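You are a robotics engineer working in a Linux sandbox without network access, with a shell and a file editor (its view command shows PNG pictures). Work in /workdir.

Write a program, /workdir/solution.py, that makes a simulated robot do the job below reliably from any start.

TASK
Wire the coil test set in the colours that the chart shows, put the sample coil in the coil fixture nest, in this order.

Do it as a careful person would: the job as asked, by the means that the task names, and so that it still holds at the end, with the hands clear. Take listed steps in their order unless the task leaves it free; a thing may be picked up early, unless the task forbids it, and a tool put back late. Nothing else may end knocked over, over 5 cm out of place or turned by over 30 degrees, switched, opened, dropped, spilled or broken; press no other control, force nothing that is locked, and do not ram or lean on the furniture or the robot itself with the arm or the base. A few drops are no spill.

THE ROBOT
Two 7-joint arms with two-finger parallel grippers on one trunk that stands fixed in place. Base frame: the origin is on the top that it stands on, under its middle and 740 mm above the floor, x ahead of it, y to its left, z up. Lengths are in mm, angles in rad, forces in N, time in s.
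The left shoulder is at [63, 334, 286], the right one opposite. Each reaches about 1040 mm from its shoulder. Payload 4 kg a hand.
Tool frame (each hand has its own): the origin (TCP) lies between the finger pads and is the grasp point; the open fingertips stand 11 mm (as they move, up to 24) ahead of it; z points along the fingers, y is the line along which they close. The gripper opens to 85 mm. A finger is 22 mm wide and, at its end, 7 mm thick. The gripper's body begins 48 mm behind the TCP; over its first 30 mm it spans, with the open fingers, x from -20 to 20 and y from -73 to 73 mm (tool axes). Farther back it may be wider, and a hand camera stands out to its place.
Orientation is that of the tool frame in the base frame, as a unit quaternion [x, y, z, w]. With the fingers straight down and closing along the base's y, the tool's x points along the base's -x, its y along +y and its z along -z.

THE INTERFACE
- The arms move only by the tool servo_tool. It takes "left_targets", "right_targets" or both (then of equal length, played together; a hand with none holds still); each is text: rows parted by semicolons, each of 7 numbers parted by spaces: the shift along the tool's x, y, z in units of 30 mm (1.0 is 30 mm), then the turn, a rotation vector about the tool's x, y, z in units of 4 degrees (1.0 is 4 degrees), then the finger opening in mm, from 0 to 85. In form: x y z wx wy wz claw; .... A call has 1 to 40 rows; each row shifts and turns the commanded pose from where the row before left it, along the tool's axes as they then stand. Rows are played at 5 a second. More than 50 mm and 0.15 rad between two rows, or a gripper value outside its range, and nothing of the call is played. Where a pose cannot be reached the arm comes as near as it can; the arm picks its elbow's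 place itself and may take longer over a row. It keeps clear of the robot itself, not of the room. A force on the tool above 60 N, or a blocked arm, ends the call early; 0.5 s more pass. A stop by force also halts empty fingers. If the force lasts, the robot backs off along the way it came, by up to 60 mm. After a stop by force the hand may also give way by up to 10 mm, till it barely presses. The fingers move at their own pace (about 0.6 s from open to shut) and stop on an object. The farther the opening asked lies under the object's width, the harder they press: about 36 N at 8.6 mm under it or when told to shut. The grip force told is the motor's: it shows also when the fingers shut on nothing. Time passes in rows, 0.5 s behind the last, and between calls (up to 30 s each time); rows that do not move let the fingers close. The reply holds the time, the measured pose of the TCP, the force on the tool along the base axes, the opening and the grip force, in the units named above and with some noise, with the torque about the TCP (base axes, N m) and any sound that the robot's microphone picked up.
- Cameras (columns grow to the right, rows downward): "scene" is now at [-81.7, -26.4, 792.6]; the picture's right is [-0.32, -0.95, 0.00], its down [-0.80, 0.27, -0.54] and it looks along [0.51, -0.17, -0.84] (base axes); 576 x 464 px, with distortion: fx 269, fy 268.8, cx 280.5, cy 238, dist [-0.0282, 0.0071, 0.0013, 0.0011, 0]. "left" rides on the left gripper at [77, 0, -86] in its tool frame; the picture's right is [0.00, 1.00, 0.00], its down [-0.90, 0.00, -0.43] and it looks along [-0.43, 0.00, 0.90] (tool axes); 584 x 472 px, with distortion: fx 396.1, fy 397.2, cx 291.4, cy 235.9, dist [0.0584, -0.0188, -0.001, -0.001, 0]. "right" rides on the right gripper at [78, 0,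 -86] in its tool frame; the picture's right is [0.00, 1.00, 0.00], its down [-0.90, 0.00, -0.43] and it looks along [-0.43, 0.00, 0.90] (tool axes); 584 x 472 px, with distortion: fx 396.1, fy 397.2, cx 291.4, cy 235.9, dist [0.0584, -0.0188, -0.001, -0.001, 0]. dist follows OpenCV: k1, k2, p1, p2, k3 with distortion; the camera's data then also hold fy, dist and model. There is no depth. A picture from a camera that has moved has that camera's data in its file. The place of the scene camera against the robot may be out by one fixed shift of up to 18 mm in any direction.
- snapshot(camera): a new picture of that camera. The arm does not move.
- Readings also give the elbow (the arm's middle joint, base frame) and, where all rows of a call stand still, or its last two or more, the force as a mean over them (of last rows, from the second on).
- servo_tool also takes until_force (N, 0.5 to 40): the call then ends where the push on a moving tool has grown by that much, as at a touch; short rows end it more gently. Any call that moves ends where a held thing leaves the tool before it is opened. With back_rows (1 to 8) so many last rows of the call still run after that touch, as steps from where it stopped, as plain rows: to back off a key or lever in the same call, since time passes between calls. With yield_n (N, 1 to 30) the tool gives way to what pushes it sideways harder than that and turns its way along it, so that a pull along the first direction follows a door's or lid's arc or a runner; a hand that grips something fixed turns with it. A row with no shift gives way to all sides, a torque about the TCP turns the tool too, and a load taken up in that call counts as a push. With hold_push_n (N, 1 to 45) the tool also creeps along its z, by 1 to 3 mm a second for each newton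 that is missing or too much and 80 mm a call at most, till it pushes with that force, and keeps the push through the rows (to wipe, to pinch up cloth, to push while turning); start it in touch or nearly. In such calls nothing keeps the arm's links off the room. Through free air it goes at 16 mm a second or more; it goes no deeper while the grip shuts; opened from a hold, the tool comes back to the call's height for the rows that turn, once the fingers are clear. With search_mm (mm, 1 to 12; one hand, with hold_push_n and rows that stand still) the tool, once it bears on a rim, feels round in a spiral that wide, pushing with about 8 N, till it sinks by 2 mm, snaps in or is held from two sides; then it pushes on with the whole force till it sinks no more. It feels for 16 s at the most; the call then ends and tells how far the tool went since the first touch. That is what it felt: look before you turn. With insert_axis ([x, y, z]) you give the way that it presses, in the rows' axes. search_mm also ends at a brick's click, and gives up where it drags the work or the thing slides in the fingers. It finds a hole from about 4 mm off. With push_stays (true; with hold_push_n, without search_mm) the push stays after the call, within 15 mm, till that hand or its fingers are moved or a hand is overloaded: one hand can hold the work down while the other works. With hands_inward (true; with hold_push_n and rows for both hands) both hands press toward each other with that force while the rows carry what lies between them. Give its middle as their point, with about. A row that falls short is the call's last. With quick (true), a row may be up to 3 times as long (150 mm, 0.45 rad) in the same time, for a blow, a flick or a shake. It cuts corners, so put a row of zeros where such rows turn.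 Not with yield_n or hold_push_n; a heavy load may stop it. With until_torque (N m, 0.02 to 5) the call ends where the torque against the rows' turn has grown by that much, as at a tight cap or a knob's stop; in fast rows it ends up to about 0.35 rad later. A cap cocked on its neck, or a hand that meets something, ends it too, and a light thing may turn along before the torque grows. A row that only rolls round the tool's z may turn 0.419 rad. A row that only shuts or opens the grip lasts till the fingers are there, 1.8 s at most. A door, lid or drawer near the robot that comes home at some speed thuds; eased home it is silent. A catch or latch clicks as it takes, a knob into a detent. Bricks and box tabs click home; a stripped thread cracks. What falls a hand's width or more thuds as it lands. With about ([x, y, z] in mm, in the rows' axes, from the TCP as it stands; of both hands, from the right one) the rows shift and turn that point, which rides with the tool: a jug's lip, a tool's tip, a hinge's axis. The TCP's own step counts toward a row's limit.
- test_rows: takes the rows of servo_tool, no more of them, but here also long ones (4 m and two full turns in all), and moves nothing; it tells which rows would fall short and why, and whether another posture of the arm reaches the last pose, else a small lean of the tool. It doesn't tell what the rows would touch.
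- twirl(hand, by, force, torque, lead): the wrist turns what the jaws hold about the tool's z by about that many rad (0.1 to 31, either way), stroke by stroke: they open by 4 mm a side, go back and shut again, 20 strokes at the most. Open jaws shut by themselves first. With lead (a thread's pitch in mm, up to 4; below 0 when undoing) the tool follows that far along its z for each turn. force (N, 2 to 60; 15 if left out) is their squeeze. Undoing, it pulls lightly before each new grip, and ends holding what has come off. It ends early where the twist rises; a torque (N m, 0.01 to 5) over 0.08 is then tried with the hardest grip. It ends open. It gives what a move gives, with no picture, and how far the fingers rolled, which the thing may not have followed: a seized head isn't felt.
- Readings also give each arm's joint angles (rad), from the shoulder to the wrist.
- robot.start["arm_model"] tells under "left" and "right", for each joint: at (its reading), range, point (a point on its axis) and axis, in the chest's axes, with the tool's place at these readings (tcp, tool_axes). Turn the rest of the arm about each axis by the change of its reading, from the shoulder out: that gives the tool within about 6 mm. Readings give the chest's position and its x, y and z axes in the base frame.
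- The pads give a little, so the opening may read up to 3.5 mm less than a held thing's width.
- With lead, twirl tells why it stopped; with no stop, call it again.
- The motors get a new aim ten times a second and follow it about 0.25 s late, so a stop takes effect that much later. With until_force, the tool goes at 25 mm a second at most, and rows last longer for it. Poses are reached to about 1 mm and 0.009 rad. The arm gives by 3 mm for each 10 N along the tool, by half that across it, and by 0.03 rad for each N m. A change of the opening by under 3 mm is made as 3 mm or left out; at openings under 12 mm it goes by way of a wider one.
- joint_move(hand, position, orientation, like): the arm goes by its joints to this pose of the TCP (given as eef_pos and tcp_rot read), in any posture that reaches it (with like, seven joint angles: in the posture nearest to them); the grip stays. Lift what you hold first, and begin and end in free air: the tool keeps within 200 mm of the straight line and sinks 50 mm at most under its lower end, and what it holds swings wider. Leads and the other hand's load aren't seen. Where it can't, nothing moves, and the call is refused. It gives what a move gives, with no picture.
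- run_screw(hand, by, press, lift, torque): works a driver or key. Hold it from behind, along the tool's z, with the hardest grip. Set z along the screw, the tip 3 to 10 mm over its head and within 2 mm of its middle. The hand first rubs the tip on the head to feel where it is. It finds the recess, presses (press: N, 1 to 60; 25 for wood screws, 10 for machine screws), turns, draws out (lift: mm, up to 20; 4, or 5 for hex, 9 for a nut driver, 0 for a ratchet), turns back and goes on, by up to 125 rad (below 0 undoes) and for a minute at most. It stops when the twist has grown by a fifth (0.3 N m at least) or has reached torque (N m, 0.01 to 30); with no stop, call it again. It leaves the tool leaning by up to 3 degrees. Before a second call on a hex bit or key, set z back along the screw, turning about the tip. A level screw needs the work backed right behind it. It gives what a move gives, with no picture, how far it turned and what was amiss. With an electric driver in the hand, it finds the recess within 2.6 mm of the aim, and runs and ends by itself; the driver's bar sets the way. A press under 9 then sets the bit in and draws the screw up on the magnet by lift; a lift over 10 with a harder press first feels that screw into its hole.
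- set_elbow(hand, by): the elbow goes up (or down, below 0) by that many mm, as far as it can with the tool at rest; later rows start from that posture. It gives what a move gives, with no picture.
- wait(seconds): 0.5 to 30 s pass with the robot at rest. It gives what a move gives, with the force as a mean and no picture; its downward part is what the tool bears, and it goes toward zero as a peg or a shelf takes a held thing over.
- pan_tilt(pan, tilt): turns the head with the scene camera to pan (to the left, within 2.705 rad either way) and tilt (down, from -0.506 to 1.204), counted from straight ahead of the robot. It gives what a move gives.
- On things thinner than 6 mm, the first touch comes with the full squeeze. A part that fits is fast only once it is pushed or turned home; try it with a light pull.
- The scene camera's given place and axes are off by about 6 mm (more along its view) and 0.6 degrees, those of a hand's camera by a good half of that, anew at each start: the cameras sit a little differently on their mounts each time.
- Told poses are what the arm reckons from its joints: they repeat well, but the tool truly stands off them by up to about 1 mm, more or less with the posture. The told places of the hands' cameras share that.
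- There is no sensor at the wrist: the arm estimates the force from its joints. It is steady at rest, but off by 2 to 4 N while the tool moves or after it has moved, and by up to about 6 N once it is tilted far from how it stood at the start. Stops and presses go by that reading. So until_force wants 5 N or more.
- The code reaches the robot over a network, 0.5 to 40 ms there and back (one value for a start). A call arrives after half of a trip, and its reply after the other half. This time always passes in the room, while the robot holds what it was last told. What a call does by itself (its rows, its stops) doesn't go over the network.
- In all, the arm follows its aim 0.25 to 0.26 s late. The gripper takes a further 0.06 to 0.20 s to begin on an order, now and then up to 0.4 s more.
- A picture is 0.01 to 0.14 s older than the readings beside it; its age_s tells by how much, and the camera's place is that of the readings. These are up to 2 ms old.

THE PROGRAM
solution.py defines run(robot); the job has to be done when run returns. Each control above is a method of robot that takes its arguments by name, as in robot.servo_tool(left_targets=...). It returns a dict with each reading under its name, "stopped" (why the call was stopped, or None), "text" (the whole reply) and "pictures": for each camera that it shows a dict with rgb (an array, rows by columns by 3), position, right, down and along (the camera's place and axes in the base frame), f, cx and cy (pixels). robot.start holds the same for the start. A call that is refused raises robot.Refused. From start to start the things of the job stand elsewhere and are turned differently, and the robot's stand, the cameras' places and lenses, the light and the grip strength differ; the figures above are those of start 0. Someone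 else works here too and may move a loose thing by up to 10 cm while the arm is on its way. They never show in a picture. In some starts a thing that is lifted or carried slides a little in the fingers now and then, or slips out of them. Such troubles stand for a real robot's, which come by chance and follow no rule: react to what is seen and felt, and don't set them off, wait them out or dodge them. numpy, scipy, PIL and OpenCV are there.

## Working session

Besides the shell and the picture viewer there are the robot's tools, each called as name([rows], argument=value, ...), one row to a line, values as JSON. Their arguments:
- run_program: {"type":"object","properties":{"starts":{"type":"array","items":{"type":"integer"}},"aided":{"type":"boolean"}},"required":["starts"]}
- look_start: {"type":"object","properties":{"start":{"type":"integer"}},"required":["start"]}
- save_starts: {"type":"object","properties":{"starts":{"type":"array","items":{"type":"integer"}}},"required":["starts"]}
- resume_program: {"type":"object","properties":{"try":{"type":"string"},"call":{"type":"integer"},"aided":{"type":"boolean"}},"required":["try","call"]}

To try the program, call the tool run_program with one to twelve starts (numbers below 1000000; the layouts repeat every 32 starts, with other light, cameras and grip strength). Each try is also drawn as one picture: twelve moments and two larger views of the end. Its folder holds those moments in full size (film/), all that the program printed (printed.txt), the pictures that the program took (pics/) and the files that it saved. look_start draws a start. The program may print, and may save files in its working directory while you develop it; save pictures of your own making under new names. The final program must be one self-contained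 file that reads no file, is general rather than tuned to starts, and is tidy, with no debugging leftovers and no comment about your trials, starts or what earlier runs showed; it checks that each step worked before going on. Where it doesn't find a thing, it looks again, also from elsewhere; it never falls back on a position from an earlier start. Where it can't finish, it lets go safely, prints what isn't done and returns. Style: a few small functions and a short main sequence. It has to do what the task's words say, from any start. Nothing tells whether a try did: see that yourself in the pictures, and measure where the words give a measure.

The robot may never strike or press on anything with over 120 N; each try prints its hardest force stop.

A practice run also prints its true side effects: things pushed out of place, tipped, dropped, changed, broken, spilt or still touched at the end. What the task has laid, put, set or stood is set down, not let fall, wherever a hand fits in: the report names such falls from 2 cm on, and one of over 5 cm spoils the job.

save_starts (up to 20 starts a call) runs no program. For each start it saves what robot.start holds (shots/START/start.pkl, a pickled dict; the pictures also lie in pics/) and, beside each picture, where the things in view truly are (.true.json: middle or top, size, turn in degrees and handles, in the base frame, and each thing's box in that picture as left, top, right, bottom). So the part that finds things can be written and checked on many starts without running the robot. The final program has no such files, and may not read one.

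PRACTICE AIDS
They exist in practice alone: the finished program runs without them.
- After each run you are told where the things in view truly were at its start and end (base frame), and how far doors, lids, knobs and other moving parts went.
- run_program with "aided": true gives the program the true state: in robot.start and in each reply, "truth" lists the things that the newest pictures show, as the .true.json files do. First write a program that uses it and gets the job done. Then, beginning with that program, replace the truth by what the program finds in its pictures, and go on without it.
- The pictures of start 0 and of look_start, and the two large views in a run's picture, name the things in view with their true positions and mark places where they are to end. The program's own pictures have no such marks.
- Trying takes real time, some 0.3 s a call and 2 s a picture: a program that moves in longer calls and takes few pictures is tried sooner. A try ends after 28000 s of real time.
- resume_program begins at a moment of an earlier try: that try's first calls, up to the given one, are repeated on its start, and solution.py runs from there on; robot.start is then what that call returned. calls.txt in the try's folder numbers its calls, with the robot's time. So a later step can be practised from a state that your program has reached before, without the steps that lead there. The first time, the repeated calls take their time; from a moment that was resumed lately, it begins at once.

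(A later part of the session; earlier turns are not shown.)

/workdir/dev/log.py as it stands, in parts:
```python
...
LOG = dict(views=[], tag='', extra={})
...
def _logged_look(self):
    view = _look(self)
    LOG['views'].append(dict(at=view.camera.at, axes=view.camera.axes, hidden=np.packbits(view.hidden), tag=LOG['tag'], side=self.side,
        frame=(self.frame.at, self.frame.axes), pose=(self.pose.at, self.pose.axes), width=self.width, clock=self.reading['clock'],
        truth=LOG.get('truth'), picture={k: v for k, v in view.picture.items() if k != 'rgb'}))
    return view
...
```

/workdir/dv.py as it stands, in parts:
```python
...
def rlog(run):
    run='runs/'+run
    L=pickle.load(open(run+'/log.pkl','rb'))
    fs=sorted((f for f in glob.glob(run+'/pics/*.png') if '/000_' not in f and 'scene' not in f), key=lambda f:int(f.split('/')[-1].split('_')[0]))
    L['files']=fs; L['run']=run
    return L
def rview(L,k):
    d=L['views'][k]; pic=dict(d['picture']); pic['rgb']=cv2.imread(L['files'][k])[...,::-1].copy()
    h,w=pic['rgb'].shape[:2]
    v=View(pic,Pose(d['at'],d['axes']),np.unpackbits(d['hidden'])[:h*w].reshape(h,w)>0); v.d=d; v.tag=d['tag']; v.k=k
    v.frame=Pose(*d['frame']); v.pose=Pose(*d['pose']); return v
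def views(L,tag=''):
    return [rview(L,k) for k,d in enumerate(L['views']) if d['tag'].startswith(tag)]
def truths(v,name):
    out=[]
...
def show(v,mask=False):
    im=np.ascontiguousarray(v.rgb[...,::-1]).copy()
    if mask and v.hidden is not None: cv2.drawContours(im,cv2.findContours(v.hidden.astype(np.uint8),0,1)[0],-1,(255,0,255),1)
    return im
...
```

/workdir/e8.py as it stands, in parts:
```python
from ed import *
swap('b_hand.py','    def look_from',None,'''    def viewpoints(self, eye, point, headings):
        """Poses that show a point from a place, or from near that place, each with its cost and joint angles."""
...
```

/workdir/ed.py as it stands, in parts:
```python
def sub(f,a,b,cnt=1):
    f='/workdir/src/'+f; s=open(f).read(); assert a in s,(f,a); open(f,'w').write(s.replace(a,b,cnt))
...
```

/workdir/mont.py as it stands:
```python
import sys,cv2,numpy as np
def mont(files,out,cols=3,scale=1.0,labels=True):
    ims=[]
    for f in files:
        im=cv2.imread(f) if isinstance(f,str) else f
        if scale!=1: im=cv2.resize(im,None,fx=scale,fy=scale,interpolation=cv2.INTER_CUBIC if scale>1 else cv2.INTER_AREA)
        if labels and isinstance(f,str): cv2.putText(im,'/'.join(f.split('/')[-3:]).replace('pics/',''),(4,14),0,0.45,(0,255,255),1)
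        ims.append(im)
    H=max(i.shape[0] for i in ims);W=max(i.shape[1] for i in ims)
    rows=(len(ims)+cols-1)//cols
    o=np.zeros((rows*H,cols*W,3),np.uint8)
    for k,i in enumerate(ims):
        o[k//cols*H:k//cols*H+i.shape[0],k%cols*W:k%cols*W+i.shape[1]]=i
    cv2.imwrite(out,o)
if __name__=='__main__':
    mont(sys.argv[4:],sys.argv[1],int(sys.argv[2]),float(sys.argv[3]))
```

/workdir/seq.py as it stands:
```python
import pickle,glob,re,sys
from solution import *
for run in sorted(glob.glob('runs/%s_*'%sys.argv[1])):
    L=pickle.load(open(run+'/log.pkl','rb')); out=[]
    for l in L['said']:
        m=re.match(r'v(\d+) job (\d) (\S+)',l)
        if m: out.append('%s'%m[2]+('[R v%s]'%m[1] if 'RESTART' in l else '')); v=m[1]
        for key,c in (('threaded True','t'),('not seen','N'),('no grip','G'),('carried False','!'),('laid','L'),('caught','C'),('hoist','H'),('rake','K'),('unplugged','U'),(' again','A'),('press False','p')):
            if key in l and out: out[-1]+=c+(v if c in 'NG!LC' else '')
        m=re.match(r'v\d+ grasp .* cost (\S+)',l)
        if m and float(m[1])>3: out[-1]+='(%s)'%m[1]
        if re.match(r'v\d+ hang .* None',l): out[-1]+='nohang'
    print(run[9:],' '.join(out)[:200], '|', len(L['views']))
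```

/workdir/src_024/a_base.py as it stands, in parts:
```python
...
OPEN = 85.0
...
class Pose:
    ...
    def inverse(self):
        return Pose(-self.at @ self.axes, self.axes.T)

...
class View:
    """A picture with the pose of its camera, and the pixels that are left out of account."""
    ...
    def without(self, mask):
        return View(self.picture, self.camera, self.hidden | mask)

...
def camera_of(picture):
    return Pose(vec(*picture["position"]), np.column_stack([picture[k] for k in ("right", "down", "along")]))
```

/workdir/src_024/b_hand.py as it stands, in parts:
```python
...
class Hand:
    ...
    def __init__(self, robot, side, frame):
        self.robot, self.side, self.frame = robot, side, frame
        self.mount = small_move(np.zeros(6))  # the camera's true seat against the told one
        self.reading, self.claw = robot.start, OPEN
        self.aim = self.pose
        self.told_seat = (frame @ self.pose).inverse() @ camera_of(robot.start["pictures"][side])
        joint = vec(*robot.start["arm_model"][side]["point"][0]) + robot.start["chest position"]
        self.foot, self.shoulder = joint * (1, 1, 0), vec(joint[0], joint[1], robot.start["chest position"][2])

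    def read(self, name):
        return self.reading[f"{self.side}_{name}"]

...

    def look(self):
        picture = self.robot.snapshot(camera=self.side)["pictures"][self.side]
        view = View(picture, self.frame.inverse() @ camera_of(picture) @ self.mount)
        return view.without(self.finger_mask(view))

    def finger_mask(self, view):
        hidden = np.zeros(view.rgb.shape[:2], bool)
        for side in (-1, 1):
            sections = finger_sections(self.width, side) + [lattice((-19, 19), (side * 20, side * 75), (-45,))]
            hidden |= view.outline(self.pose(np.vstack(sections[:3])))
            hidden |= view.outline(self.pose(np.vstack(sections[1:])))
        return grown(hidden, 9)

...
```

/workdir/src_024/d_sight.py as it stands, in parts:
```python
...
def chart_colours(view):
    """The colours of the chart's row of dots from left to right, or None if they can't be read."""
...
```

run_program(starts=[128,129,130,131,133,135,136,137,138,140,141,153], aided=true)

```text
start 128: the program ran to its end; ended at 1152 s after 401 calls; force stops 0; side effects: none; picture: runs/024_start128/film.png
truly, at the start (base frame, mm): red lead middle [581.0, -318.0, 2.0]; red plug middle [314.0, -314.0, 7.0], turned 89.0 degrees; red plug middle [848.0, -322.0, 7.0], turned -91.0 degrees; black lead middle [455.0, -301.0, 2.0]; black plug middle [188.0, -305.0, 7.0], turned 91.0 degrees; black plug middle [722.0, -296.0, 7.0], turned -89.0 degrees; yellow lead middle [565.0, -213.0, 3.0]; yellow plug middle [298.0, -209.0, 7.0], turned 90.0 degrees; yellow plug middle [830.0, -236.0, 7.0], turned -98.0 degrees; green lead middle [345.0, -173.0, 3.0]; green plug middle [89.0, -120.0, 7.0], turned 93.0 degrees; green plug middle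 [603.0, -225.0, 7.0], turned -91.0 degrees; blue lead middle [490.0, -179.0, 2.0]; blue plug middle [224.0, -156.0, 7.0], turned 86.0 degrees; blue plug middle [756.0, -201.0, 7.0], turned -95.0 degrees; sample coil middle [898.0, -132.0, 21.0], turned 22.0 degrees
truly, at the end (base frame, mm): red lead middle [250.0, -252.0, 13.0]; red plug middle [315.0, -113.0, 30.0], turned 1.0 degrees; red plug middle [205.0, -113.0, 30.0], turned 0.0 degrees; black lead middle [304.0, -233.0, 12.0]; black plug middle [155.0, -113.0, 30.0], turned 0.0 degrees; black plug middle [461.0, -113.0, 30.0], turned 0.0 degrees; yellow lead middle [444.0, -251.0, 10.0]; yellow plug middle [507.0, -113.0, 30.0], turned 0.0 degrees; yellow plug middle [365.0, -113.0, 30.0], turned 0.0 degrees; green lead middle [616.0, -252.0, 13.0]; green plug middle [553.0, -113.0, 30.0], turned 0.0 degrees; green plug middle [695.0, -113.0, 30.0], turned 0.0 degrees; blue lead middle [666.0, -252.0, 12.0]; blue plug middle [599.0, -113.0, 30.0], turned 0.0 degrees; blue plug middle [745.0, -113.0, 30.0], turned 0.0 degrees; sample coil middle [529.0, -45.0, 83.0], turned -2.0 degrees
The test set is wired and the coil is in its nest.

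start 129: the program ran to its end; ended at 1258 s after 412 calls; force stops 0; side effects: none; picture: runs/024_start129/film.png
truly, at the start (base frame, mm): red lead middle [666.0, 255.0, 2.0]; red plug middle [926.0, 194.0, 7.0], turned -102.0 degrees; red plug middle [409.0, 324.0, 7.0], turned 77.0 degrees; black lead middle [526.0, 326.0, 2.0]; black plug middle [792.0, 302.0, 7.0], turned -95.0 degrees; black plug middle [260.0, 349.0, 7.0], turned 85.0 degrees; yellow lead middle [606.0, 253.0, 3.0]; yellow plug middle [868.0, 277.0, 7.0], turned -98.0 degrees; yellow plug middle [343.0, 244.0, 7.0], turned 82.0 degrees; green lead middle [474.0, 180.0, 2.0]; green plug middle [738.0, 145.0, 7.0], turned -93.0 degrees; green plug middle [209.0, 211.0, 7.0], turned 83.0 degrees; blue lead middle [547.0, 162.0, 3.0]; blue plug middle [806.0, 194.0, 7.0], turned -101.0 degrees; blue plug middle [287.0, 133.0, 7.0], turned 84.0 degrees; sample coil middle [175.0, 266.0, 21.0], turned -158.0 degrees
truly, at the end (base frame, mm): red lead middle [750.0, 253.0, 14.0]; red plug middle [795.0, 113.0, 30.0], turned 180.0 degrees; red plug middle [685.0, 113.0, 30.0], turned 133.0 degrees; black lead middle [697.0, 234.0, 13.0]; black plug middle [845.0, 113.0, 30.0], turned -180.0 degrees; black plug middle [539.0, 113.0, 30.0], turned -156.0 degrees; yellow lead middle [558.0, 252.0, 11.0]; yellow plug middle [635.0, 113.0, 30.0], turned 180.0 degrees; yellow plug middle [493.0, 113.0, 30.0], turned -180.0 degrees; green lead middle [388.0, 251.0, 12.0]; green plug middle [447.0, 113.0, 30.0], turned 180.0 degrees; green plug middle [305.0, 113.0, 30.0], turned 180.0 degrees; blue lead middle [331.0, 252.0, 13.0]; blue plug middle [255.0, 113.0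, 30.0], turned 180.0 degrees; blue plug middle [401.0, 113.0, 30.0], turned 180.0 degrees; sample coil middle [469.0, 43.0, 83.0], turned -91.0 degrees
The test set is wired and the coil is in its nest.

start 130: the program ran to its end; ended at 1855 s after 669 calls; force stops 1, the hardest at 60 N; side effects: none; picture: runs/024_start130/film.png
truly, at the start (base frame, mm): red lead middle [495.0, -336.0, 2.0]; red plug middle [229.0, -353.0, 7.0], turned 94.0 degrees; red plug middle [762.0, -320.0, 7.0], turned -87.0 degrees; black lead middle [548.0, -186.0, 3.0]; black plug middle [282.0, -199.0, 7.0], turned 91.0 degrees; yellow lead middle [545.0, -257.0, 2.0]; yellow plug middle [278.0, -268.0, 7.0], turned 92.0 degrees; yellow plug middle [812.0, -247.0, 7.0], turned -88.0 degrees; green lead middle [514.0, -128.0, 2.0]; green plug middle [248.0, -122.0, 7.0], turned 89.0 degrees; green plug middle [781.0, -134.0, 7.0], turned -91.0 degrees; blue lead middle [428.0, -187.0, 4.0]; blue plug middle [161.0, -192.0, 7.0], turned 91.0 degrees; blue plug middle [692.0, -206.0, 7.0], turned -103.0 degrees; sample coil middle [1000.0, -73.0, 21.0], turned 154.0 degrees; coil fixture nest top [530.0, -45.0, 62.0], turned 0.0 degrees
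truly, at the end (base frame, mm): red lead middle [250.0, -253.0, 11.0]; red plug middle [205.0, -113.0, 30.0], turned 0.0 degrees; red plug middle [315.0, -113.0, 30.0], turned 0.0 degrees; black lead middle [304.0, -233.0, 11.0]; black plug middle [461.0, -113.0, 30.0], turned 0.0 degrees; black plug middle [155.0, -113.0, 30.0], turned 0.0 degrees; yellow lead middle [430.0, -251.0, 10.0]; yellow plug middle [365.0, -113.0, 30.0], turned 0.0 degrees; yellow plug middle [507.0, -113.0, 30.0], turned 0.0 degrees; green lead middle [608.0, -250.0, 12.0]; green plug middle [553.0, -113.0, 30.0], turned 0.0 degrees; green plug middle [695.0, -113.0, 30.0], turned 0.0 degrees; blue lead middle [668.0, -253.0, 13.0]; blue plug middle [745.0, -113.0, 30.0], turned 0.0 degrees; blue plug middle [599.0, -113.0, 30.0], turned 0.0 degrees; sample coil middle [529.0, -44.0, 83.0], turned -179.0 degrees
The test set is wired and the coil is in its nest.

start 131: the program ran to its end; ended at 1451 s after 484 calls; force stops 0; side effects: none; picture: runs/024_start131/film.png
truly, at the start (base frame, mm): red lead middle [482.0, -332.0, 2.0]; red plug middle [215.0, -342.0, 7.0], turned 92.0 degrees; red plug middle [749.0, -322.0, 7.0], turned -88.0 degrees; black lead middle [469.0, -291.0, 2.0]; black plug middle [202.0, -301.0, 7.0], turned 92.0 degrees; black plug middle [735.0, -282.0, 7.0], turned -88.0 degrees; yellow lead middle [434.0, -250.0, 2.0]; yellow plug middle [167.0, -250.0, 7.0], turned 90.0 degrees; yellow plug middle [701.0, -250.0, 7.0], turned -90.0 degrees; green lead middle [584.0, -171.0, 2.0]; green plug middle [322.0, -222.0, 7.0], turned 101.0 degrees; green plug middle [846.0, -119.0, 7.0], turned -79.0 degrees; blue lead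 middle [424.0, -164.0, 3.0]; blue plug middle [157.0, -163.0, 7.0], turned 90.0 degrees; blue plug middle [691.0, -173.0, 7.0], turned -96.0 degrees; sample coil middle [930.0, -184.0, 21.0], turned 61.0 degrees
truly, at the end (base frame, mm): red lead middle [250.0, -254.0, 19.0]; red plug middle [315.0, -113.0, 30.0], turned 180.0 degrees; red plug middle [205.0, -113.0, 30.0], turned 0.0 degrees; black lead middle [313.0, -231.0, 10.0]; black plug middle [155.0, -113.0, 30.0], turned 0.0 degrees; black plug middle [461.0, -113.0, 30.0], turned 0.0 degrees; yellow lead middle [436.0, -252.0, 10.0]; yellow plug middle [365.0, -113.0, 30.0], turned 0.0 degrees; yellow plug middle [507.0, -113.0, 30.0], turned 0.0 degrees; green lead middle [628.0, -253.0, 14.0]; green plug middle [695.0, -113.0, 30.0], turned 0.0 degrees; green plug middle [553.0, -113.0, 30.0], turned -18.0 degrees; blue lead middle [665.0, -252.0, 12.0]; blue plug middle [745.0, -113.0, 30.0], turned 0.0 degrees; sample coil middle [530.0, -45.0, 83.0], turned 91.0 degrees; coil fixture nest top [530.0, -45.0, 62.0], turned 0.0 degrees
The test set is wired and the coil is in its nest.

start 133: the program ran to its end; ended at 1125 s after 376 calls; force stops 0; side effects: none; picture: runs/024_start133/film.png
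truly, at the start (base frame, mm): red lead middle [511.0, -350.0, 2.0]; red plug middle [244.0, -345.0, 7.0], turned 89.0 degrees; red plug middle [778.0, -354.0, 7.0], turned -91.0 degrees; black lead middle [571.0, -303.0, 2.0]; black plug middle [304.0, -294.0, 7.0], turned 88.0 degrees; black plug middle [837.0, -311.0, 7.0], turned -92.0 degrees; yellow lead middle [562.0, -230.0, 2.0]; yellow plug middle [295.0, -231.0, 7.0], turned 90.0 degrees; yellow plug middle [829.0, -228.0, 7.0], turned -89.0 degrees; green lead middle [436.0, -219.0, 2.0]; green plug middle [169.0, -219.0, 7.0], turned 90.0 degrees; green plug middle [703.0, -219.0, 7.0], turned -90.0 degrees; blue lead middle [439.0, -183.0, 2.0]; blue plug middle [172.0, -184.0, 7.0], turned 90.0 degrees; blue plug middle [706.0, -182.0, 7.0], turned -90.0 degrees; sample coil middle [844.0, -181.0, 21.0], turned -171.0 degrees
truly, at the end (base frame, mm): red lead middle [283.0, -248.0, 11.0]; red plug middle [315.0, -113.0, 30.0], turned 178.0 degrees; red plug middle [205.0, -113.0, 30.0], turned 0.0 degrees; black lead middle [304.0, -234.0, 14.0]; black plug middle [461.0, -113.0, 30.0], turned 0.0 degrees; black plug middle [155.0, -113.0, 30.0], turned 0.0 degrees; yellow lead middle [437.0, -252.0, 11.0]; yellow plug middle [507.0, -113.0, 30.0], turned 0.0 degrees; yellow plug middle [365.0, -113.0, 30.0], turned 0.0 degrees; green lead middle [613.0, -252.0, 13.0]; green plug middle [553.0, -113.0, 30.0], turned 0.0 degrees; green plug middle [695.0, -113.0, 30.0], turned 0.0 degrees; blue lead middle [662.0, -251.0, 11.0]; blue plug middle [599.0, -113.0, 30.0], turned 0.0 degrees; blue plug middle [745.0, -113.0, 30.0], turned 0.0 degrees; sample coil middle [530.0, -46.0, 83.0], turned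 179.0 degrees
The test set is wired and the coil is in its nest.

start 135: the program ran to its end; ended at 60 s after 38 calls; force stops 0; side effects: none; picture: runs/024_start135/film.png
truly, at the start (base frame, mm): red lead middle [485.0, -331.0, 2.0]; red plug middle [218.0, -347.0, 7.0], turned 93.0 degrees; red plug middle [752.0, -315.0, 7.0], turned -87.0 degrees; black lead middle [470.0, -285.0, 2.0]; black plug middle [203.0, -285.0, 7.0], turned 90.0 degrees; black plug middle [737.0, -285.0, 7.0], turned -90.0 degrees; yellow lead middle [470.0, -250.0, 2.0]; yellow plug middle [203.0, -250.0, 7.0], turned 90.0 degrees; yellow plug middle [737.0, -250.0, 7.0], turned -90.0 degrees; green lead middle [372.0, -206.0, 2.0]; green plug middle [107.0, -177.0, 7.0], turned 84.0 degrees; green plug middle [638.0, -235.0, 7.0], turned -96.0 degrees; blue lead middle [583.0, -176.0, 2.0]; blue plug middle [316.0, -172.0, 7.0], turned 89.0 degrees; blue plug middle [850.0, -180.0, 7.0], turned -91.0 degrees; sample coil middle [864.0, -137.0, 21.0], turned 82.0 degrees
truly, at the end (base frame, mm): red lead middle [485.0, -331.0, 2.0]; red plug middle [218.0, -347.0, 7.0], turned 93.0 degrees; red plug middle [752.0, -315.0, 7.0], turned -87.0 degrees; black lead middle [470.0, -285.0, 2.0]; black plug middle [203.0, -285.0, 7.0], turned 90.0 degrees; black plug middle [737.0, -285.0, 7.0], turned -90.0 degrees; yellow lead middle [470.0, -250.0, 2.0]; yellow plug middle [203.0, -250.0, 7.0], turned 90.0 degrees; yellow plug middle [737.0, -250.0, 7.0], turned -90.0 degrees; green lead middle [372.0, -206.0, 2.0]; green plug middle [107.0, -177.0, 7.0], turned 84.0 degrees; green plug middle [638.0, -235.0, 7.0], turned -96.0 degrees;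 blue lead middle [583.0, -176.0, 2.0]; blue plug middle [316.0, -172.0, 7.0], turned 89.0 degrees; blue plug middle [850.0, -180.0, 7.0], turned -91.0 degrees; sample coil middle [864.0, -137.0, 21.0], turned 82.0 degrees
Not done: the test set isn't wired and the coil isn't in its nest (the chart wasn't read).

start 136: the program ran to its end; ended at 1534 s after 516 calls; force stops 0; side effects: none; picture: runs/024_start136/film.png
truly, at the start (base frame, mm): red lead middle [545.0, -306.0, 2.0]; red plug middle [278.0, -323.0, 7.0], turned 94.0 degrees; red plug middle [811.0, -290.0, 7.0], turned -86.0 degrees; black lead middle [370.0, -223.0, 2.0]; black plug middle [112.0, -162.0, 7.0], turned 82.0 degrees; black plug middle [630.0, -274.0, 7.0], turned -92.0 degrees; yellow lead middle [382.0, -201.0, 3.0]; yellow plug middle [119.0, -247.0, 7.0], turned 99.0 degrees; yellow plug middle [645.0, -156.0, 7.0], turned -80.0 degrees; green lead middle [471.0, -237.0, 3.0]; green plug middle [209.0, -276.0, 7.0], turned 92.0 degrees; green plug middle [732.0, -231.0, 7.0], turned -105.0 degrees; blue lead middle [484.0, -139.0, 2.0]; blue plug middle [217.0, -134.0, 7.0], turned 89.0 degrees; blue plug middle [751.0, -144.0, 7.0], turned -91.0 degrees; sample coil middle [830.0, -227.0, 21.0], turned 36.0 degrees
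truly, at the end (base frame, mm): red lead middle [250.0, -252.0, 13.0]; red plug middle [315.0, -113.0, 31.0], turned 0.0 degrees; red plug middle [205.0, -113.0, 30.0], turned 0.0 degrees; black lead middle [301.0, -233.0, 13.0]; black plug middle [461.0, -113.0, 30.0], turned 0.0 degrees; black plug middle [155.0, -113.0, 30.0], turned 0.0 degrees; yellow lead middle [433.0, -252.0, 11.0]; yellow plug middle [507.0, -113.0, 30.0], turned 0.0 degrees; yellow plug middle [365.0, -113.0, 30.0], turned 0.0 degrees; green lead middle [699.0, -197.0, 21.0]; green plug middle [553.0, -114.0, 30.0], turned 0.0 degrees; green plug middle [695.0, -113.0, 30.0], turned 0.0 degrees; blue lead middle [740.0, -168.0, 23.0]; blue plug middle [745.0, -113.0, 30.0], turned 0.0 degrees; blue plug middle [599.0, -113.0, 30.0], turned 0.0 degrees; sample coil middle [530.0, -46.0, 83.0], turned -3.0 degrees
The test set is wired and the coil is in its nest.

start 137: the program ran to its end; ended at 1573 s after 533 calls; force stops 0; side effects: none; picture: runs/024_start137/film.png
truly, at the start (base frame, mm): red lead middle [580.0, -203.0, 3.0]; red plug middle [315.0, -187.0, 7.0], turned 81.0 degrees; red plug middle [847.0, -202.0, 7.0], turned -90.0 degrees; black lead middle [373.0, -195.0, 2.0]; black plug middle [111.0, -246.0, 7.0], turned 101.0 degrees; black plug middle [637.0, -154.0, 7.0], turned -84.0 degrees; yellow lead middle [485.0, -305.0, 2.0]; yellow plug middle [220.0, -271.0, 7.0], turned 81.0 degrees; yellow plug middle [750.0, -339.0, 7.0], turned -97.0 degrees; green lead middle [494.0, -233.0, 2.0]; green plug middle [227.0, -237.0, 7.0], turned 90.0 degrees; green plug middle [761.0, -236.0, 7.0], turned -91.0 degrees; blue lead middle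 [452.0, -141.0, 2.0]; blue plug middle [185.0, -136.0, 7.0], turned 89.0 degrees; blue plug middle [719.0, -145.0, 7.0], turned -91.0 degrees; sample coil middle [893.0, -47.0, 21.0], turned -48.0 degrees
truly, at the end (base frame, mm): red lead middle [290.0, -250.0, 20.0]; red plug middle [315.0, -113.0, 30.0], turned 178.0 degrees; red plug middle [205.0, -113.0, 30.0], turned 0.0 degrees; black lead middle [302.0, -232.0, 20.0]; black plug middle [155.0, -113.0, 30.0], turned 0.0 degrees; black plug middle [461.0, -113.0, 30.0], turned 180.0 degrees; yellow lead middle [441.0, -252.0, 12.0]; yellow plug middle [507.0, -113.0, 30.0], turned 0.0 degrees; yellow plug middle [365.0, -113.0, 30.0], turned 0.0 degrees; green lead middle [599.0, -248.0, 13.0]; green plug middle [553.0, -113.0, 30.0], turned 0.0 degrees; green plug middle [695.0, -113.0, 30.0], turned 0.0 degrees; blue lead middle [673.0, -253.0, 12.0]; blue plug middle [599.0, -114.0, 30.0], turned 0.0 degrees; sample coil middle [530.0, -46.0, 83.0], turned 0.0 degrees; coil fixture nest top [530.0, -45.0, 62.0], turned 0.0 degrees
The test set is wired and the coil is in its nest.

start 138: the program ran to its end; ended at 1646 s after 567 calls; force stops 0; side effects: none; picture: runs/024_start138/film.png
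truly, at the start (base frame, mm): red lead middle [371.0, -289.0, 3.0]; red plug middle [106.0, -265.0, 7.0], turned 85.0 degrees; red plug middle [634.0, -333.0, 7.0], turned -105.0 degrees; black lead middle [481.0, -307.0, 2.0]; black plug middle [214.0, -307.0, 7.0], turned 90.0 degrees; black plug middle [748.0, -307.0, 7.0], turned -90.0 degrees; yellow lead middle [555.0, -272.0, 2.0]; yellow plug middle [288.0, -266.0, 7.0], turned 89.0 degrees; yellow plug middle [822.0, -278.0, 7.0], turned -91.0 degrees; green lead middle [391.0, -158.0, 2.0]; green plug middle [125.0, -170.0, 7.0], turned 93.0 degrees; green plug middle [658.0, -147.0, 7.0], turned -87.0 degrees; blue lead middle [516.0, -174.0, 2.0]; blue plug middle [250.0, -200.0, 7.0], turned 95.0 degrees; blue plug middle [782.0, -149.0, 7.0], turned -85.0 degrees; sample coil middle [852.0, -224.0, 21.0], turned -165.0 degrees
truly, at the end (base frame, mm): red lead middle [177.0, -159.0, 29.0]; red plug middle [315.0, -113.0, 30.0], turned 0.0 degrees; red plug middle [205.0, -113.0, 31.0], turned -177.0 degrees; black lead middle [304.0, -233.0, 11.0]; black plug middle [155.0, -113.0, 30.0], turned 0.0 degrees; black plug middle [461.0, -113.0, 30.0], turned 0.0 degrees; yellow lead middle [436.0, -253.0, 11.0]; yellow plug middle [365.0, -113.0, 30.0], turned 0.0 degrees; yellow plug middle [507.0, -114.0, 30.0], turned 0.0 degrees; green lead middle [625.0, -253.0, 13.0]; green plug middle [553.0, -113.0, 30.0], turned -16.0 degrees; blue lead middle [668.0, -250.0, 12.0]; blue plug middle [599.0, -113.0, 30.0], turned -6.0 degrees; sample coil middle [530.0, -46.0, 83.0], turned -180.0 degrees; coil fixture nest top [530.0, -45.0, 62.0], turned 0.0 degrees; wiring chart middle [470.0, 219.0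, 203.0], turned 0.0 degrees
The test set is wired and the coil is in its nest.

start 140: the program ran to its end; ended at 1284 s after 452 calls; force stops 0; side effects: none; picture: runs/024_start140/film.png
truly, at the start (base frame, mm): red lead middle [582.0, -280.0, 2.0]; red plug middle [322.0, -342.0, 7.0], turned 99.0 degrees; red plug middle [842.0, -220.0, 7.0], turned -77.0 degrees; black lead middle [456.0, -303.0, 3.0]; black plug middle [206.0, -314.0, 7.0], turned 117.0 degrees; black plug middle [704.0, -293.0, 7.0], turned -59.0 degrees; yellow lead middle [373.0, -218.0, 3.0]; yellow plug middle [111.0, -259.0, 7.0], turned 95.0 degrees; yellow plug middle [631.0, -152.0, 7.0], turned -76.0 degrees; green lead middle [547.0, -135.0, 2.0]; green plug middle [280.0, -126.0, 7.0], turned 88.0 degrees; green plug middle [813.0, -143.0, 7.0], turned -92.0 degrees; blue lead middle [552.0, -185.0, 2.0]; blue plug middle [285.0, -190.0, 7.0], turned 92.0 degrees; blue plug middle [819.0, -181.0, 7.0], turned -89.0 degrees; sample coil middle [819.0, -300.0, 21.0], turned -126.0 degrees
truly, at the end (base frame, mm): red lead middle [251.0, -253.0, 13.0]; red plug middle [205.0, -113.0, 30.0], turned 0.0 degrees; red plug middle [315.0, -113.0, 30.0], turned 0.0 degrees; black lead middle [302.0, -234.0, 13.0]; black plug middle [155.0, -113.0, 30.0], turned 0.0 degrees; black plug middle [461.0, -113.0, 30.0], turned 9.0 degrees; yellow lead middle [444.0, -252.0, 12.0]; yellow plug middle [507.0, -113.0, 30.0], turned 0.0 degrees; yellow plug middle [365.0, -113.0, 30.0], turned 0.0 degrees; green lead middle [622.0, -252.0, 12.0]; green plug middle [553.0, -113.0, 30.0], turned 0.0 degrees; blue lead middle [666.0, -252.0, 11.0]; blue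 plug middle [599.0, -113.0, 30.0], turned 0.0 degrees; blue plug middle [745.0, -113.0, 30.0], turned 0.0 degrees; sample coil middle [530.0, -44.0, 83.0], turned -90.0 degrees; coil fixture nest top [530.0, -45.0, 62.0], turned 0.0 degrees
The test set is wired and the coil is in its nest.

start 141: the program ran to its end; ended at 1614 s after 528 calls; force stops 0; side effects: none; picture: runs/024_start141/film.png
truly, at the start (base frame, mm): red lead middle [568.0, -311.0, 3.0]; red plug middle [302.0, -326.0, 7.0], turned 92.0 degrees; red plug middle [835.0, -296.0, 7.0], turned -87.0 degrees; black lead middle [482.0, -307.0, 2.0]; black plug middle [217.0, -310.0, 7.0], turned 95.0 degrees; black plug middle [748.0, -314.0, 7.0], turned -87.0 degrees; yellow lead middle [506.0, -254.0, 2.0]; yellow plug middle [239.0, -254.0, 7.0], turned 91.0 degrees; yellow plug middle [773.0, -249.0, 7.0], turned -89.0 degrees; green lead middle [567.0, -210.0, 2.0]; green plug middle [316.0, -192.0, 7.0], turned 66.0 degrees; green plug middle [822.0, -171.0, 7.0], turned -97.0 degrees; blue lead middle [450.0, -184.0, 3.0]; blue plug middle [186.0, -153.0, 7.0], turned 85.0 degrees; blue plug middle [714.0, -222.0, 7.0], turned -94.0 degrees; sample coil middle [862.0, -105.0, 21.0], turned -4.0 degrees
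truly, at the end (base frame, mm): red lead middle [256.0, -253.0, 12.0]; red plug middle [315.0, -113.0, 30.0], turned -180.0 degrees; red plug middle [205.0, -113.0, 30.0], turned 0.0 degrees; black lead middle [274.0, -191.0, 22.0]; black plug middle [461.0, -113.0, 30.0], turned 0.0 degrees; black plug middle [155.0, -113.0, 30.0], turned -180.0 degrees; yellow lead middle [448.0, -251.0, 10.0]; yellow plug middle [365.0, -113.0, 30.0], turned 0.0 degrees; yellow plug middle [507.0, -113.0, 30.0], turned 0.0 degrees; green lead middle [651.0, -248.0, 19.0]; green plug middle [553.0, -113.0, 30.0], turned -17.0 degrees; blue lead middle [675.0, -253.0, 14.0]; blue plug middle [599.0, -113.0, 30.0], turned -13.0 degrees; sample coil middle [529.0, -45.0, 83.0], turned 1.0 degrees; coil fixture nest top [530.0, -45.0, 62.0], turned 0.0 degrees; wiring chart middle [482.0, 210.0, 203.0], turned 1.0 degrees
The test set is wired and the coil is in its nest.

start 153: the program ran to its end; ended at 1116 s after 380 calls; force stops 0; side effects: none; picture: runs/024_start153/film.png
truly, at the start (base frame, mm): red lead middle [446.0, 328.0, 3.0]; red plug middle [706.0, 286.0, 7.0], turned -103.0 degrees; red plug middle [181.0, 330.0, 7.0], turned 86.0 degrees; black lead middle [544.0, 307.0, 2.0]; black plug middle [808.0, 340.0, 7.0], turned -90.0 degrees; black plug middle [279.0, 287.0, 7.0], turned 94.0 degrees; yellow lead middle [603.0, 266.0, 2.0]; yellow plug middle [870.0, 286.0, 7.0], turned -85.0 degrees; yellow plug middle [337.0, 253.0, 7.0], turned 91.0 degrees; green lead middle [510.0, 233.0, 2.0]; green plug middle [777.0, 218.0, 7.0], turned -93.0 degrees; green plug middle [243.0, 248.0, 7.0], turned 87.0 degrees; blue lead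 middle [612.0, 152.0, 2.0]; blue plug middle [879.0, 147.0, 7.0], turned -91.0 degrees; blue plug middle [346.0, 158.0, 7.0], turned 89.0 degrees; sample coil middle [178.0, 274.0, 21.0], turned -173.0 degrees
truly, at the end (base frame, mm): red lead middle [743.0, 254.0, 14.0]; red plug middle [685.0, 113.0, 30.0], turned 91.0 degrees; black lead middle [691.0, 236.0, 13.0]; black plug middle [539.0, 113.0, 30.0], turned -162.0 degrees; yellow lead middle [623.0, 228.0, 16.0]; yellow plug middle [493.0, 113.0, 30.0], turned 180.0 degrees; green lead middle [384.0, 251.0, 11.0]; green plug middle [305.0, 113.0, 30.0], turned 180.0 degrees; green plug middle [447.0, 113.0, 30.0], turned 180.0 degrees; blue lead middle [340.0, 250.0, 12.0]; blue plug middle [401.0, 113.0, 30.0], turned 180.0 degrees; blue plug middle [255.0, 113.0, 30.0], turned 180.0 degrees; sample coil middle [471.0, 46.0, 83.0], turned -180.0 degrees; coil fixture nest top [470.0, 45.0, 62.0], turned 180.0 degrees; wiring chart middle [512.0, -208.0, 203.0], turned 180.0 degrees
The test set is wired and the coil is in its nest.
```

```bash
cd /workdir; python3 seq.py 024; python3 - <<'EOF'
from dv import *
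L=rlog('024_start135')
n=len(L['views']); print(n)
vs=[rview(L,k) for k in range(n-5,n-1)]
cv2.imwrite('v/a.png',np.vstack([np.hstack([show(v,True) for v in vs[:2]]),np.hstack([show(v,True) for v in vs[2:]])]))
L=rlog('024_start130')
for i,(name,kw,r) in enumerate(L['calls']):
    if not isinstance(r,str) and r.get('stopped') and '60' in r['stopped']:
        print(i,r['stopped'][:200], r['right_eef_pos'],r['right_force'])
        for j in range(i-3,i+4):
            name,kw,r=L['calls'][j]; print('  ',j,name,{k:(v if not isinstance(v,str) else v.count(';')+1) for k,v in kw.items() if k not in('like','orientation')},r.get('right_eef_pos'),r.get('right_gripper_width'),r.get('right_force'))
EOF
```

```text
start128 8A 6A 9A 7A 3A 5A 0A 4tA 1A 2tA | 90
start129 9A 7A 8A 6A 3A 5tA 0A 4tA 1A 2t | 94
start130 9L16 8(inf) 8(3.7)A 6A 9A 7A 5A 3A 0A 4(inf)t 0[R v78]UL78 0(5.2)ApA 4(3.3)tA 1A 2tAG105 | 166
start131 9A 7A 8A 6A 3A 5tA 0A 4tA 1A 2tL59 2G64t 1[R v69]UL69 1tA 2tA | 94
start133 9A 7A 1A 2A 3A 5tA 8tA 6tA 0A 4tA | 83
start135  | 14
start136 3A 5A 0A 4tA 8A 6tA 9C46L46 9[R v51]H 9G54t 9tA 7G64t 7tp 7[R v74]UA 9tA 1A 2tA | 104
start137 8A 6A 3A 5tA 9(inf) 9[R v39]K 9A 7tA 1A 2tA 0(inf) 0[R v67]H 4[R v70]K 0tC73L73 0(3.5)tL85 0[R v90]H 0tA 4tA | 115
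start138 9A 7A 8A 6A 3A 5G39t 3[R v51]UA 5tp 5A 0A 4tA 1(3.1)G81 1[R v86]H 1tnohangA 2(inf)t 2(inf)t 2[R v104]UA 1tA | 124
start140 3A 5A 8A 6(inf) 8[R v34]UA 6G37 6A 9A 7tA 0A 4tA 1A 2tAG72 | 91
start141 9L14 8A 6A 9A 7A 3A 5t 0A 4(inf)t 4tL59 0[R v64]UL64 1A 2tA 0(inf) 0(inf) 4[R v87]H 0tA 4tA | 112
start153 9A 7A 5A 3A 8A 6A 0A 4tA 1tA 2tA | 76
14
363 stopped in row 2 (right hand): the force on the tool passed its limit at 60 N (the readings are from after the stop); the commanded pose is now the measured one [169.8, -122.3, 56.4] [3.5, 1.2, 6.2]
   360 servo_tool {'right_targets': 3} [165.2, -129.1, 51.6] 14.0 [2.3, -14.0, 0.0]
   361 servo_tool {'right_targets': 3} [165.1, -128.8, 51.8] 14.0 [2.2, -23.3, 0.2]
   362 servo_tool {'right_targets': 3} [165.1, -128.8, 51.9] 14.0 [3.2, -30.1, -0.2]
   363 servo_tool {'right_targets': 14} [169.8, -122.3, 56.4] 0.0 [3.5, 1.2, 6.2]
   364 servo_tool {'right_targets': 3} [169.7, -122.8, 56.8] 0.0 [5.2, 3.2, 9.5]
   365 servo_tool {'right_targets': 1} [169.8, -123.3, 57.4] 24.1 [0.2, 3.2, -0.9]
   366 servo_tool {'right_targets': 8} [176.9, -125.3, 128.6] 24.1 [0.0, 2.8, -0.9]
```

View /workdir/v/a.png

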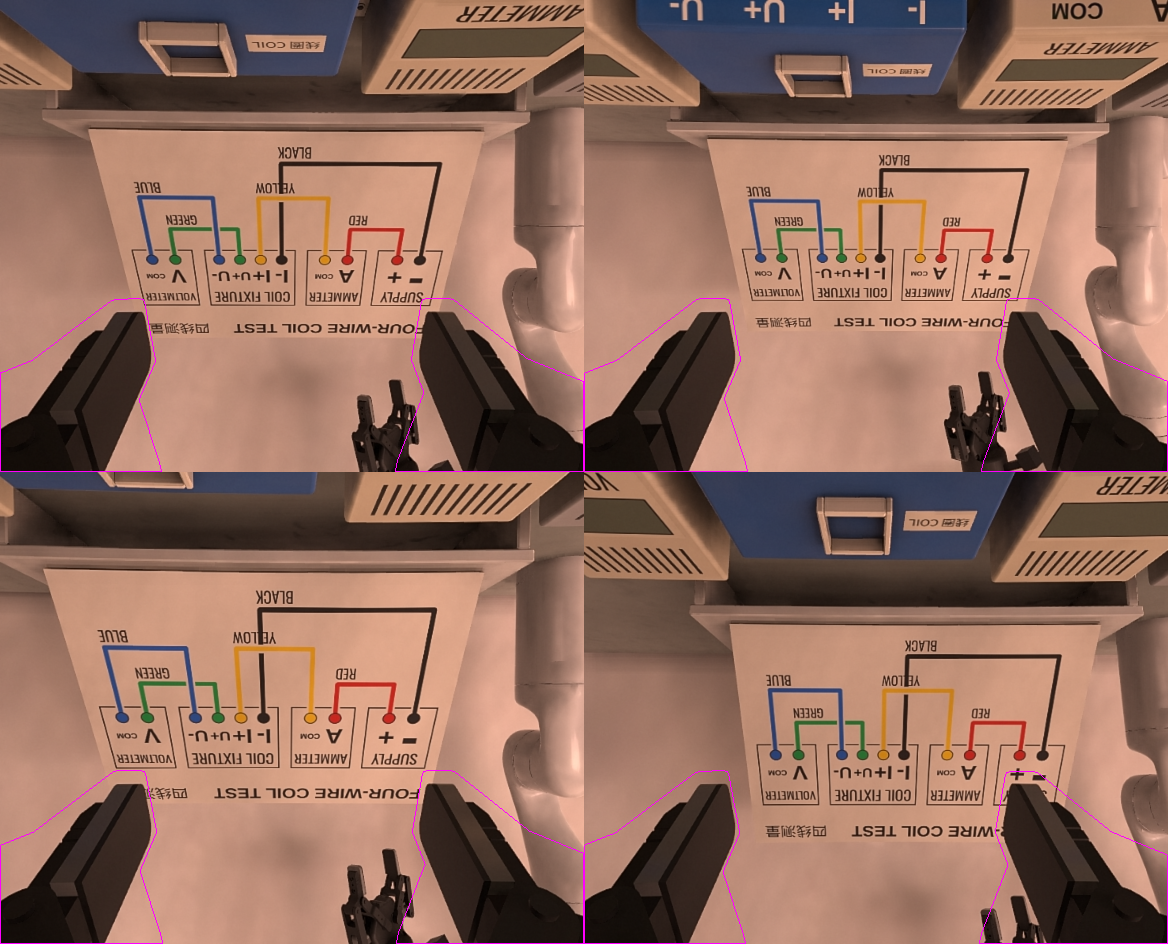

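```bash
cd /workdir && cat > t8.py <<'EOF'
from dv import *
for run in sorted(glob.glob('runs/02[24]_*')+glob.glob('runs/01[578]_*')):
    try: L=rlog(run[5:])
    except Exception: continue
    out=[]
    ks=list(range(0,9,2))+[9]+[k for k,d in enumerate(L['views']) if d['tag']=='survey'][:2]
    for k in ks:
        v=rview(L,k); m=np.median(v.rgb[~v.hidden],axis=0); out.append('%3d,%3d'%(100*m[0]/m[1],100*m[2]/m[1]))
    print(run[5:].ljust(14),' | '.join(out), int(m[1]))
L=rlog('024_start135')
vs=[rview(L,k) for k in (0,1,2,4,7,13)]
cv2.imwrite('v/a.png',np.vstack([np.hstack([show(v) for v in vs[:3]]),np.hstack([show(v) for v in vs[3:]])])[::2,::2])
EOF
python3 t8.py
```

```text
015_start33     93, 95 |  96, 93 |  88,117 |  92,105 |  93, 94 | 100, 92 |  94, 94 |  94, 95 101
015_start34     92, 98 |  93, 97 |  88,123 |  89,119 |  92, 98 | 100, 94 |  93, 96 |  93, 97 93
015_start35     96, 93 |  95, 91 |  93,111 |  94,103 |  94, 93 | 102, 90 |  96, 91 |  96, 93 121
015_start36     95, 95 |  97, 92 |  94,115 |  95,115 |  97, 95 | 103, 92 |  97, 94 |  96, 94 96
015_start37    102, 99 | 103, 96 | 102,120 | 102,113 | 103, 97 | 109, 94 | 103, 96 | 104, 97 93
015_start38    102, 89 | 102, 87 |  98,105 |  98,104 | 101, 88 | 108, 85 | 103, 87 | 103, 90 111
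015_start39     98, 90 | 100, 87 |  97,114 |  98,102 | 100, 91 | 106, 85 | 100, 86 | 100, 90 90
015_start41    101, 94 | 100, 90 |  98,113 | 101,110 | 100, 94 | 107, 90 | 101, 90 | 101, 92 93
015_start43     97, 90 | 100, 90 |  93,121 |  97,117 | 100, 90 | 105, 89 | 100, 89 |  98,100 77
015_start47     94, 92 |  95, 91 |  91,124 |  93,112 |  96, 93 | 102, 90 |  95, 90 |  95, 91 96
015_start51     94, 97 |  94, 95 |  91,125 |  92,118 |  93, 98 | 100, 95 |  94, 95 |  94, 97 113
015_start62    103, 90 | 102, 87 |  97,112 | 102,105 | 103, 89 | 109, 86 | 103, 87 | 103, 89 93
017_start42    100, 90 | 101, 90 |  96,109 | 100,105 | 100, 91 | 106, 88 | 102, 90 | 101, 91 110
017_start45    106, 90 | 106, 88 | 106, 98 | 105,101 | 105, 89 | 112, 87 | 107, 88 | 107, 90 96
017_start46     97,100 |  97, 99 |  96,127 |  96,119 |  97, 98 | 103, 96 |  98, 98 |  98,100 106
017_start48     93,102 |  93,101 |  92,124 |  91,117 |  92,103 |  99, 98 |  93,101 |  93,102 80
017_start50     93, 91 |  94, 89 |  90,102 |  91,101 |  94, 90 | 101, 88 |  95, 90 |  95, 92 83
017_start52    107, 92 | 106, 89 | 109,110 | 107,106 | 106, 93 | 111, 88 | 107, 90 | 107, 92 99
017_start53    101, 88 | 100, 85 | 100,108 | 101,100 | 101, 88 | 107, 85 | 102, 86 | 102, 87 96
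017_start54    104, 94 | 105, 92 | 100,115 | 102,106 | 104, 96 | 111, 90 | 105, 91 | 105, 95 101
017_start55     91,103 |  92,100 |  89,126 |  91,113 |  93,104 |  98, 99 |  93,100 |  93,102 87
017_start56     97, 96 |  98, 93 |  95,118 |  97,110 |  98, 98 | 105, 92 |  98, 93 |  98, 96 89
017_start58    108, 87 | 109, 85 | 104,106 | 108,103 | 109, 85 | 115, 83 | 109, 84 | 110, 86 128
017_start66     97, 97 |  98, 92 |  89,111 |  91,105 |  97, 92 | 104, 90 | 100, 91 |  98, 94 89
018_start59    111, 86 | 112, 83 | 111,105 | 112,104 | 111, 84 | 118, 82 | 112, 83 | 111, 84 93
018_start60     97, 92 |  96, 90 |  96,111 |  95,102 |  96, 92 | 103, 89 |  97, 91 |  96, 92 98
018_start61    100, 91 | 100, 89 | 100,112 | 100,103 | 101, 91 | 106, 89 | 102, 90 | 101, 92 102
018_start63    104, 89 | 104, 87 | 100,103 | 102,108 | 103, 86 | 109, 84 | 104, 86 | 103, 87 94
018_start64    103, 91 | 103, 89 | 102,115 | 102,104 | 104, 91 | 108, 89 | 103, 89 | 104, 92 110
018_start65     97, 98 |  98, 96 |  94,122 |  94,113 |  96, 97 | 103, 93 |  97, 96 |  97, 97 91
018_start68     98, 92 | 100, 89 |  97,114 |  98,112 | 101, 92 | 106, 89 | 101, 91 | 100, 90 93
018_start74    104, 86 | 104, 86 |  97,105 | 102, 98 | 103, 88 | 109, 85 | 104, 85 | 105, 88 109
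018_start79    104, 90 | 105, 87 | 102,116 | 104,100 | 106, 91 | 111, 85 | 106, 87 | 105, 89 102
018_start82    102, 90 | 102, 89 | 100,104 | 100,105 | 101, 89 | 108, 86 | 102, 87 | 103, 90 96
018_start89    102, 88 | 103, 87 | 101,103 | 101,100 | 102, 87 | 108, 88 | 102, 87 | 101, 94 104
018_start94    112, 91 | 112, 91 | 116,110 | 112,105 | 113, 89 | 117, 89 | 113, 90 | 113, 92 83
022_start100   100, 94 | 101, 92 |  97,120 | 100,113 | 101, 94 | 107, 91 | 101, 93 | 101, 93 83
022_start106    95, 93 |  96, 92 |  92,108 |  93,107 |  95, 93 | 103, 92 |  95, 91 |  97, 94 101
022_start111    99, 94 | 100, 92 |  98,115 |  97,110 |  99, 92 | 106, 91 |  99, 91 | 100, 93 102
022_start112   100, 95 | 101, 94 | 100,115 |  97,105 |  97, 95 | 106, 92 | 101, 93 | 100, 94 99
022_start116    96, 97 |  96, 95 |  82,116 |  94,118 |  96, 98 | 102, 93 |  96, 94 |  95, 96 110
022_start118    97, 93 |  97, 90 |  93,113 |  95,105 |  96, 93 | 103, 91 |  98, 91 |  97, 92 99
022_start119   100, 92 | 100, 90 |  97,117 | 100,106 | 101, 92 | 107, 89 | 101, 90 | 102, 92 88
022_start122   104, 88 | 104, 87 | 102,107 | 103,100 | 103, 89 | 110, 85 | 105, 86 | 104, 88 101
022_start123    98, 94 |  98, 91 |  93,115 |  96,115 |  98, 91 | 104, 90 |  99, 91 |  98, 92 99
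022_start124   103, 88 | 102, 87 | 102,101 | 101, 95 | 101, 88 | 109, 85 | 103, 86 | 101, 92 99
022_start126   105, 90 | 107, 88 | 107,111 | 105,106 | 107, 90 | 110, 89 | 106, 89 | 105, 90 117
022_start98     97,100 |  97, 95 |  85,128 |  92,126 |  95, 95 |  98, 96 |  98, 94 |  98, 96 108
024_start128    97, 93 |  98, 89 |  94,117 |  94,110 |  97, 91 | 103, 87 |  99, 90 |  98, 92 92
024_start129   104, 86 | 106, 85 | 102,112 | 100,105 | 105, 85 | 110, 86 | 105, 85 | 105, 87 118
024_start130   100, 95 | 100, 91 |  97,114 |  97,110 | 100, 93 | 106, 92 | 101, 91 | 100, 93 108
024_start131   100, 92 | 100, 91 |  96,112 |  97,108 |  98, 91 | 106, 90 | 100, 90 | 101, 93 90
024_start133   103, 89 | 104, 86 | 104,100 | 102,101 | 104, 87 | 110, 85 | 105, 86 | 105, 88 96
024_start135   126, 84 | 127, 83 | 127,106 | 126, 95 | 127, 87 | 134, 82 135
024_start136   100, 90 | 102, 88 | 101,105 | 101,104 | 102, 89 | 107, 86 | 101, 87 | 102, 90 103
024_start137    98, 97 |  99, 95 |  89,119 |  98,120 |  98, 97 | 105, 91 |  99, 94 |  98, 95 97
024_start138   101, 91 | 102, 89 |  92,108 | 100,108 | 102, 91 | 107, 87 | 103, 89 | 103, 90 88
024_start140    98, 93 |  98, 91 |  95,116 |  97,114 |  98, 93 | 105, 90 |  98, 91 |  97,101 73
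024_start141   105, 92 | 104, 89 | 104,107 | 102,107 | 103, 89 | 112, 88 | 106, 90 | 106, 91 86
024_start153   101, 92 | 102, 89 |  98,119 | 102,103 | 102, 93 | 107, 87 | 101, 89 | 102, 91 111
```

View /workdir/v/a.png

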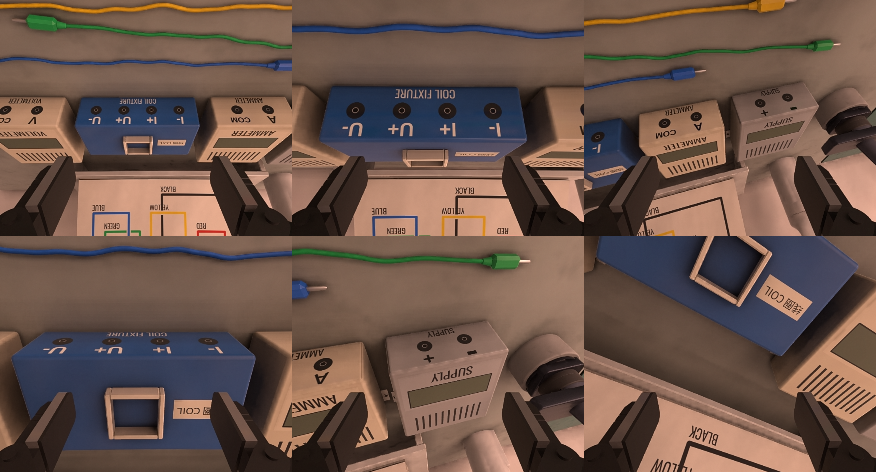

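```bash
cd /workdir && python3 - <<'EOF'
from ed import *
sub('b_hand.py','''        view = View(picture, self.frame.inverse() @ camera_of(picture) @ self.mount)
        return view.without(self.finger_mask(view))
''','''        camera = self.frame.inverse() @ camera_of(picture) @ self.mount
        fingers = self.finger_mask(View(picture, camera))
        self.tints.append(np.median(picture["rgb"][~fingers], axis=0))
        return View(dict(picture, rgb=np.float32(100 * (picture["rgb"] / np.median(self.tints, axis=0)))), camera, fingers)
''')
sub('b_hand.py','''    def look(self):
''','''    def look(self):
        """A picture, balanced so that the bench, which fills most pictures, is a plain grey."""
''')
sub('b_hand.py','''        self.reading, self.claw = robot.start, OPEN
''','''        self.reading, self.claw = robot.start, OPEN
        self.tints = []  # the median colour of each picture taken
''')
s=open('dv.py').read()
s=s.replace('''    h,w=pic['rgb'].shape[:2]
''','''    h,w=pic['rgb'].shape[:2]
    if 'tint' not in d:
        if 'tints' not in L: L['tints']=[np.median(cv2.imread(L['files'][j])[...,::-1].reshape(-1,3)[np.unpackbits(L['views'][j]['hidden'])[:h*w]==0],axis=0) for j in range(min(17,len(L['views'])))]
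        d['tint']=np.median(L['tints'][:k+1],axis=0)
    pic['rgb']=np.float32(100*(pic['rgb']/d['tint']))
''').replace("im=np.ascontiguousarray(v.rgb[...,::-1]).copy()","im=np.uint8(np.clip(v.rgb[...,::-1],0,255)).copy()")
open('dv.py','w').write(s)
s=open('dev/log.py').read().replace("tag=LOG['tag'], side","tag=LOG['tag'], tint=np.median(self.tints, axis=0), side")
open('dev/log.py','w').write(s)
EOF
./build.sh dev/log.py dev/run.py; cat > t8.py <<'EOF'
from dv import *
good=['black','red','red','yellow','black','yellow','green','blue','green','blue']
for run in ['024_start135']+[r[5:] for r in sorted(glob.glob('runs/02[24]_*')+glob.glob('runs/01[78]_*'))]:
    try: L=rlog(run)
    except Exception: continue
    ks=[k for k,d in enumerate(L['views']) if d['tag']=='' and d['pose'][1][1,2]>0.8]
    print(run[4:],[chart_colours(rview(L,k))==good for k in ks],end='; ')
EOF
python3 t8.py
```

```text
start135 [True, True, True, True]; start42 [True]; start45 [True]; start46 [True]; start48 [True]; start50 [True]; start52 [True]; start53 [True]; start54 [True]; start55 [True]; start56 [True]; start58 [True]; start66 [True]; start59 [True]; start60 [True]; start61 [True]; start63 [True]; start64 [True]; start65 [True]; start68 [True]; start74 [True]; start79 [True]; start82 [True]; start89 [True]; start94 [True]; start100 [True]; start106 [True]; start111 [True]; start112 [True]; start116 [True]; start118 [True]; start119 [True]; start122 [True]; start123 [True]; start124 [True]; start126 [True]; start98 [True]; start128 [True]; start129 [True]; start130 [True]; start131 [True]; start133 [True]; start135 [True, True, True, True]; start136 [True]; start137 [True]; start138 [True]; start140 [True]; start141 [True]; start153 [True]; 
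```

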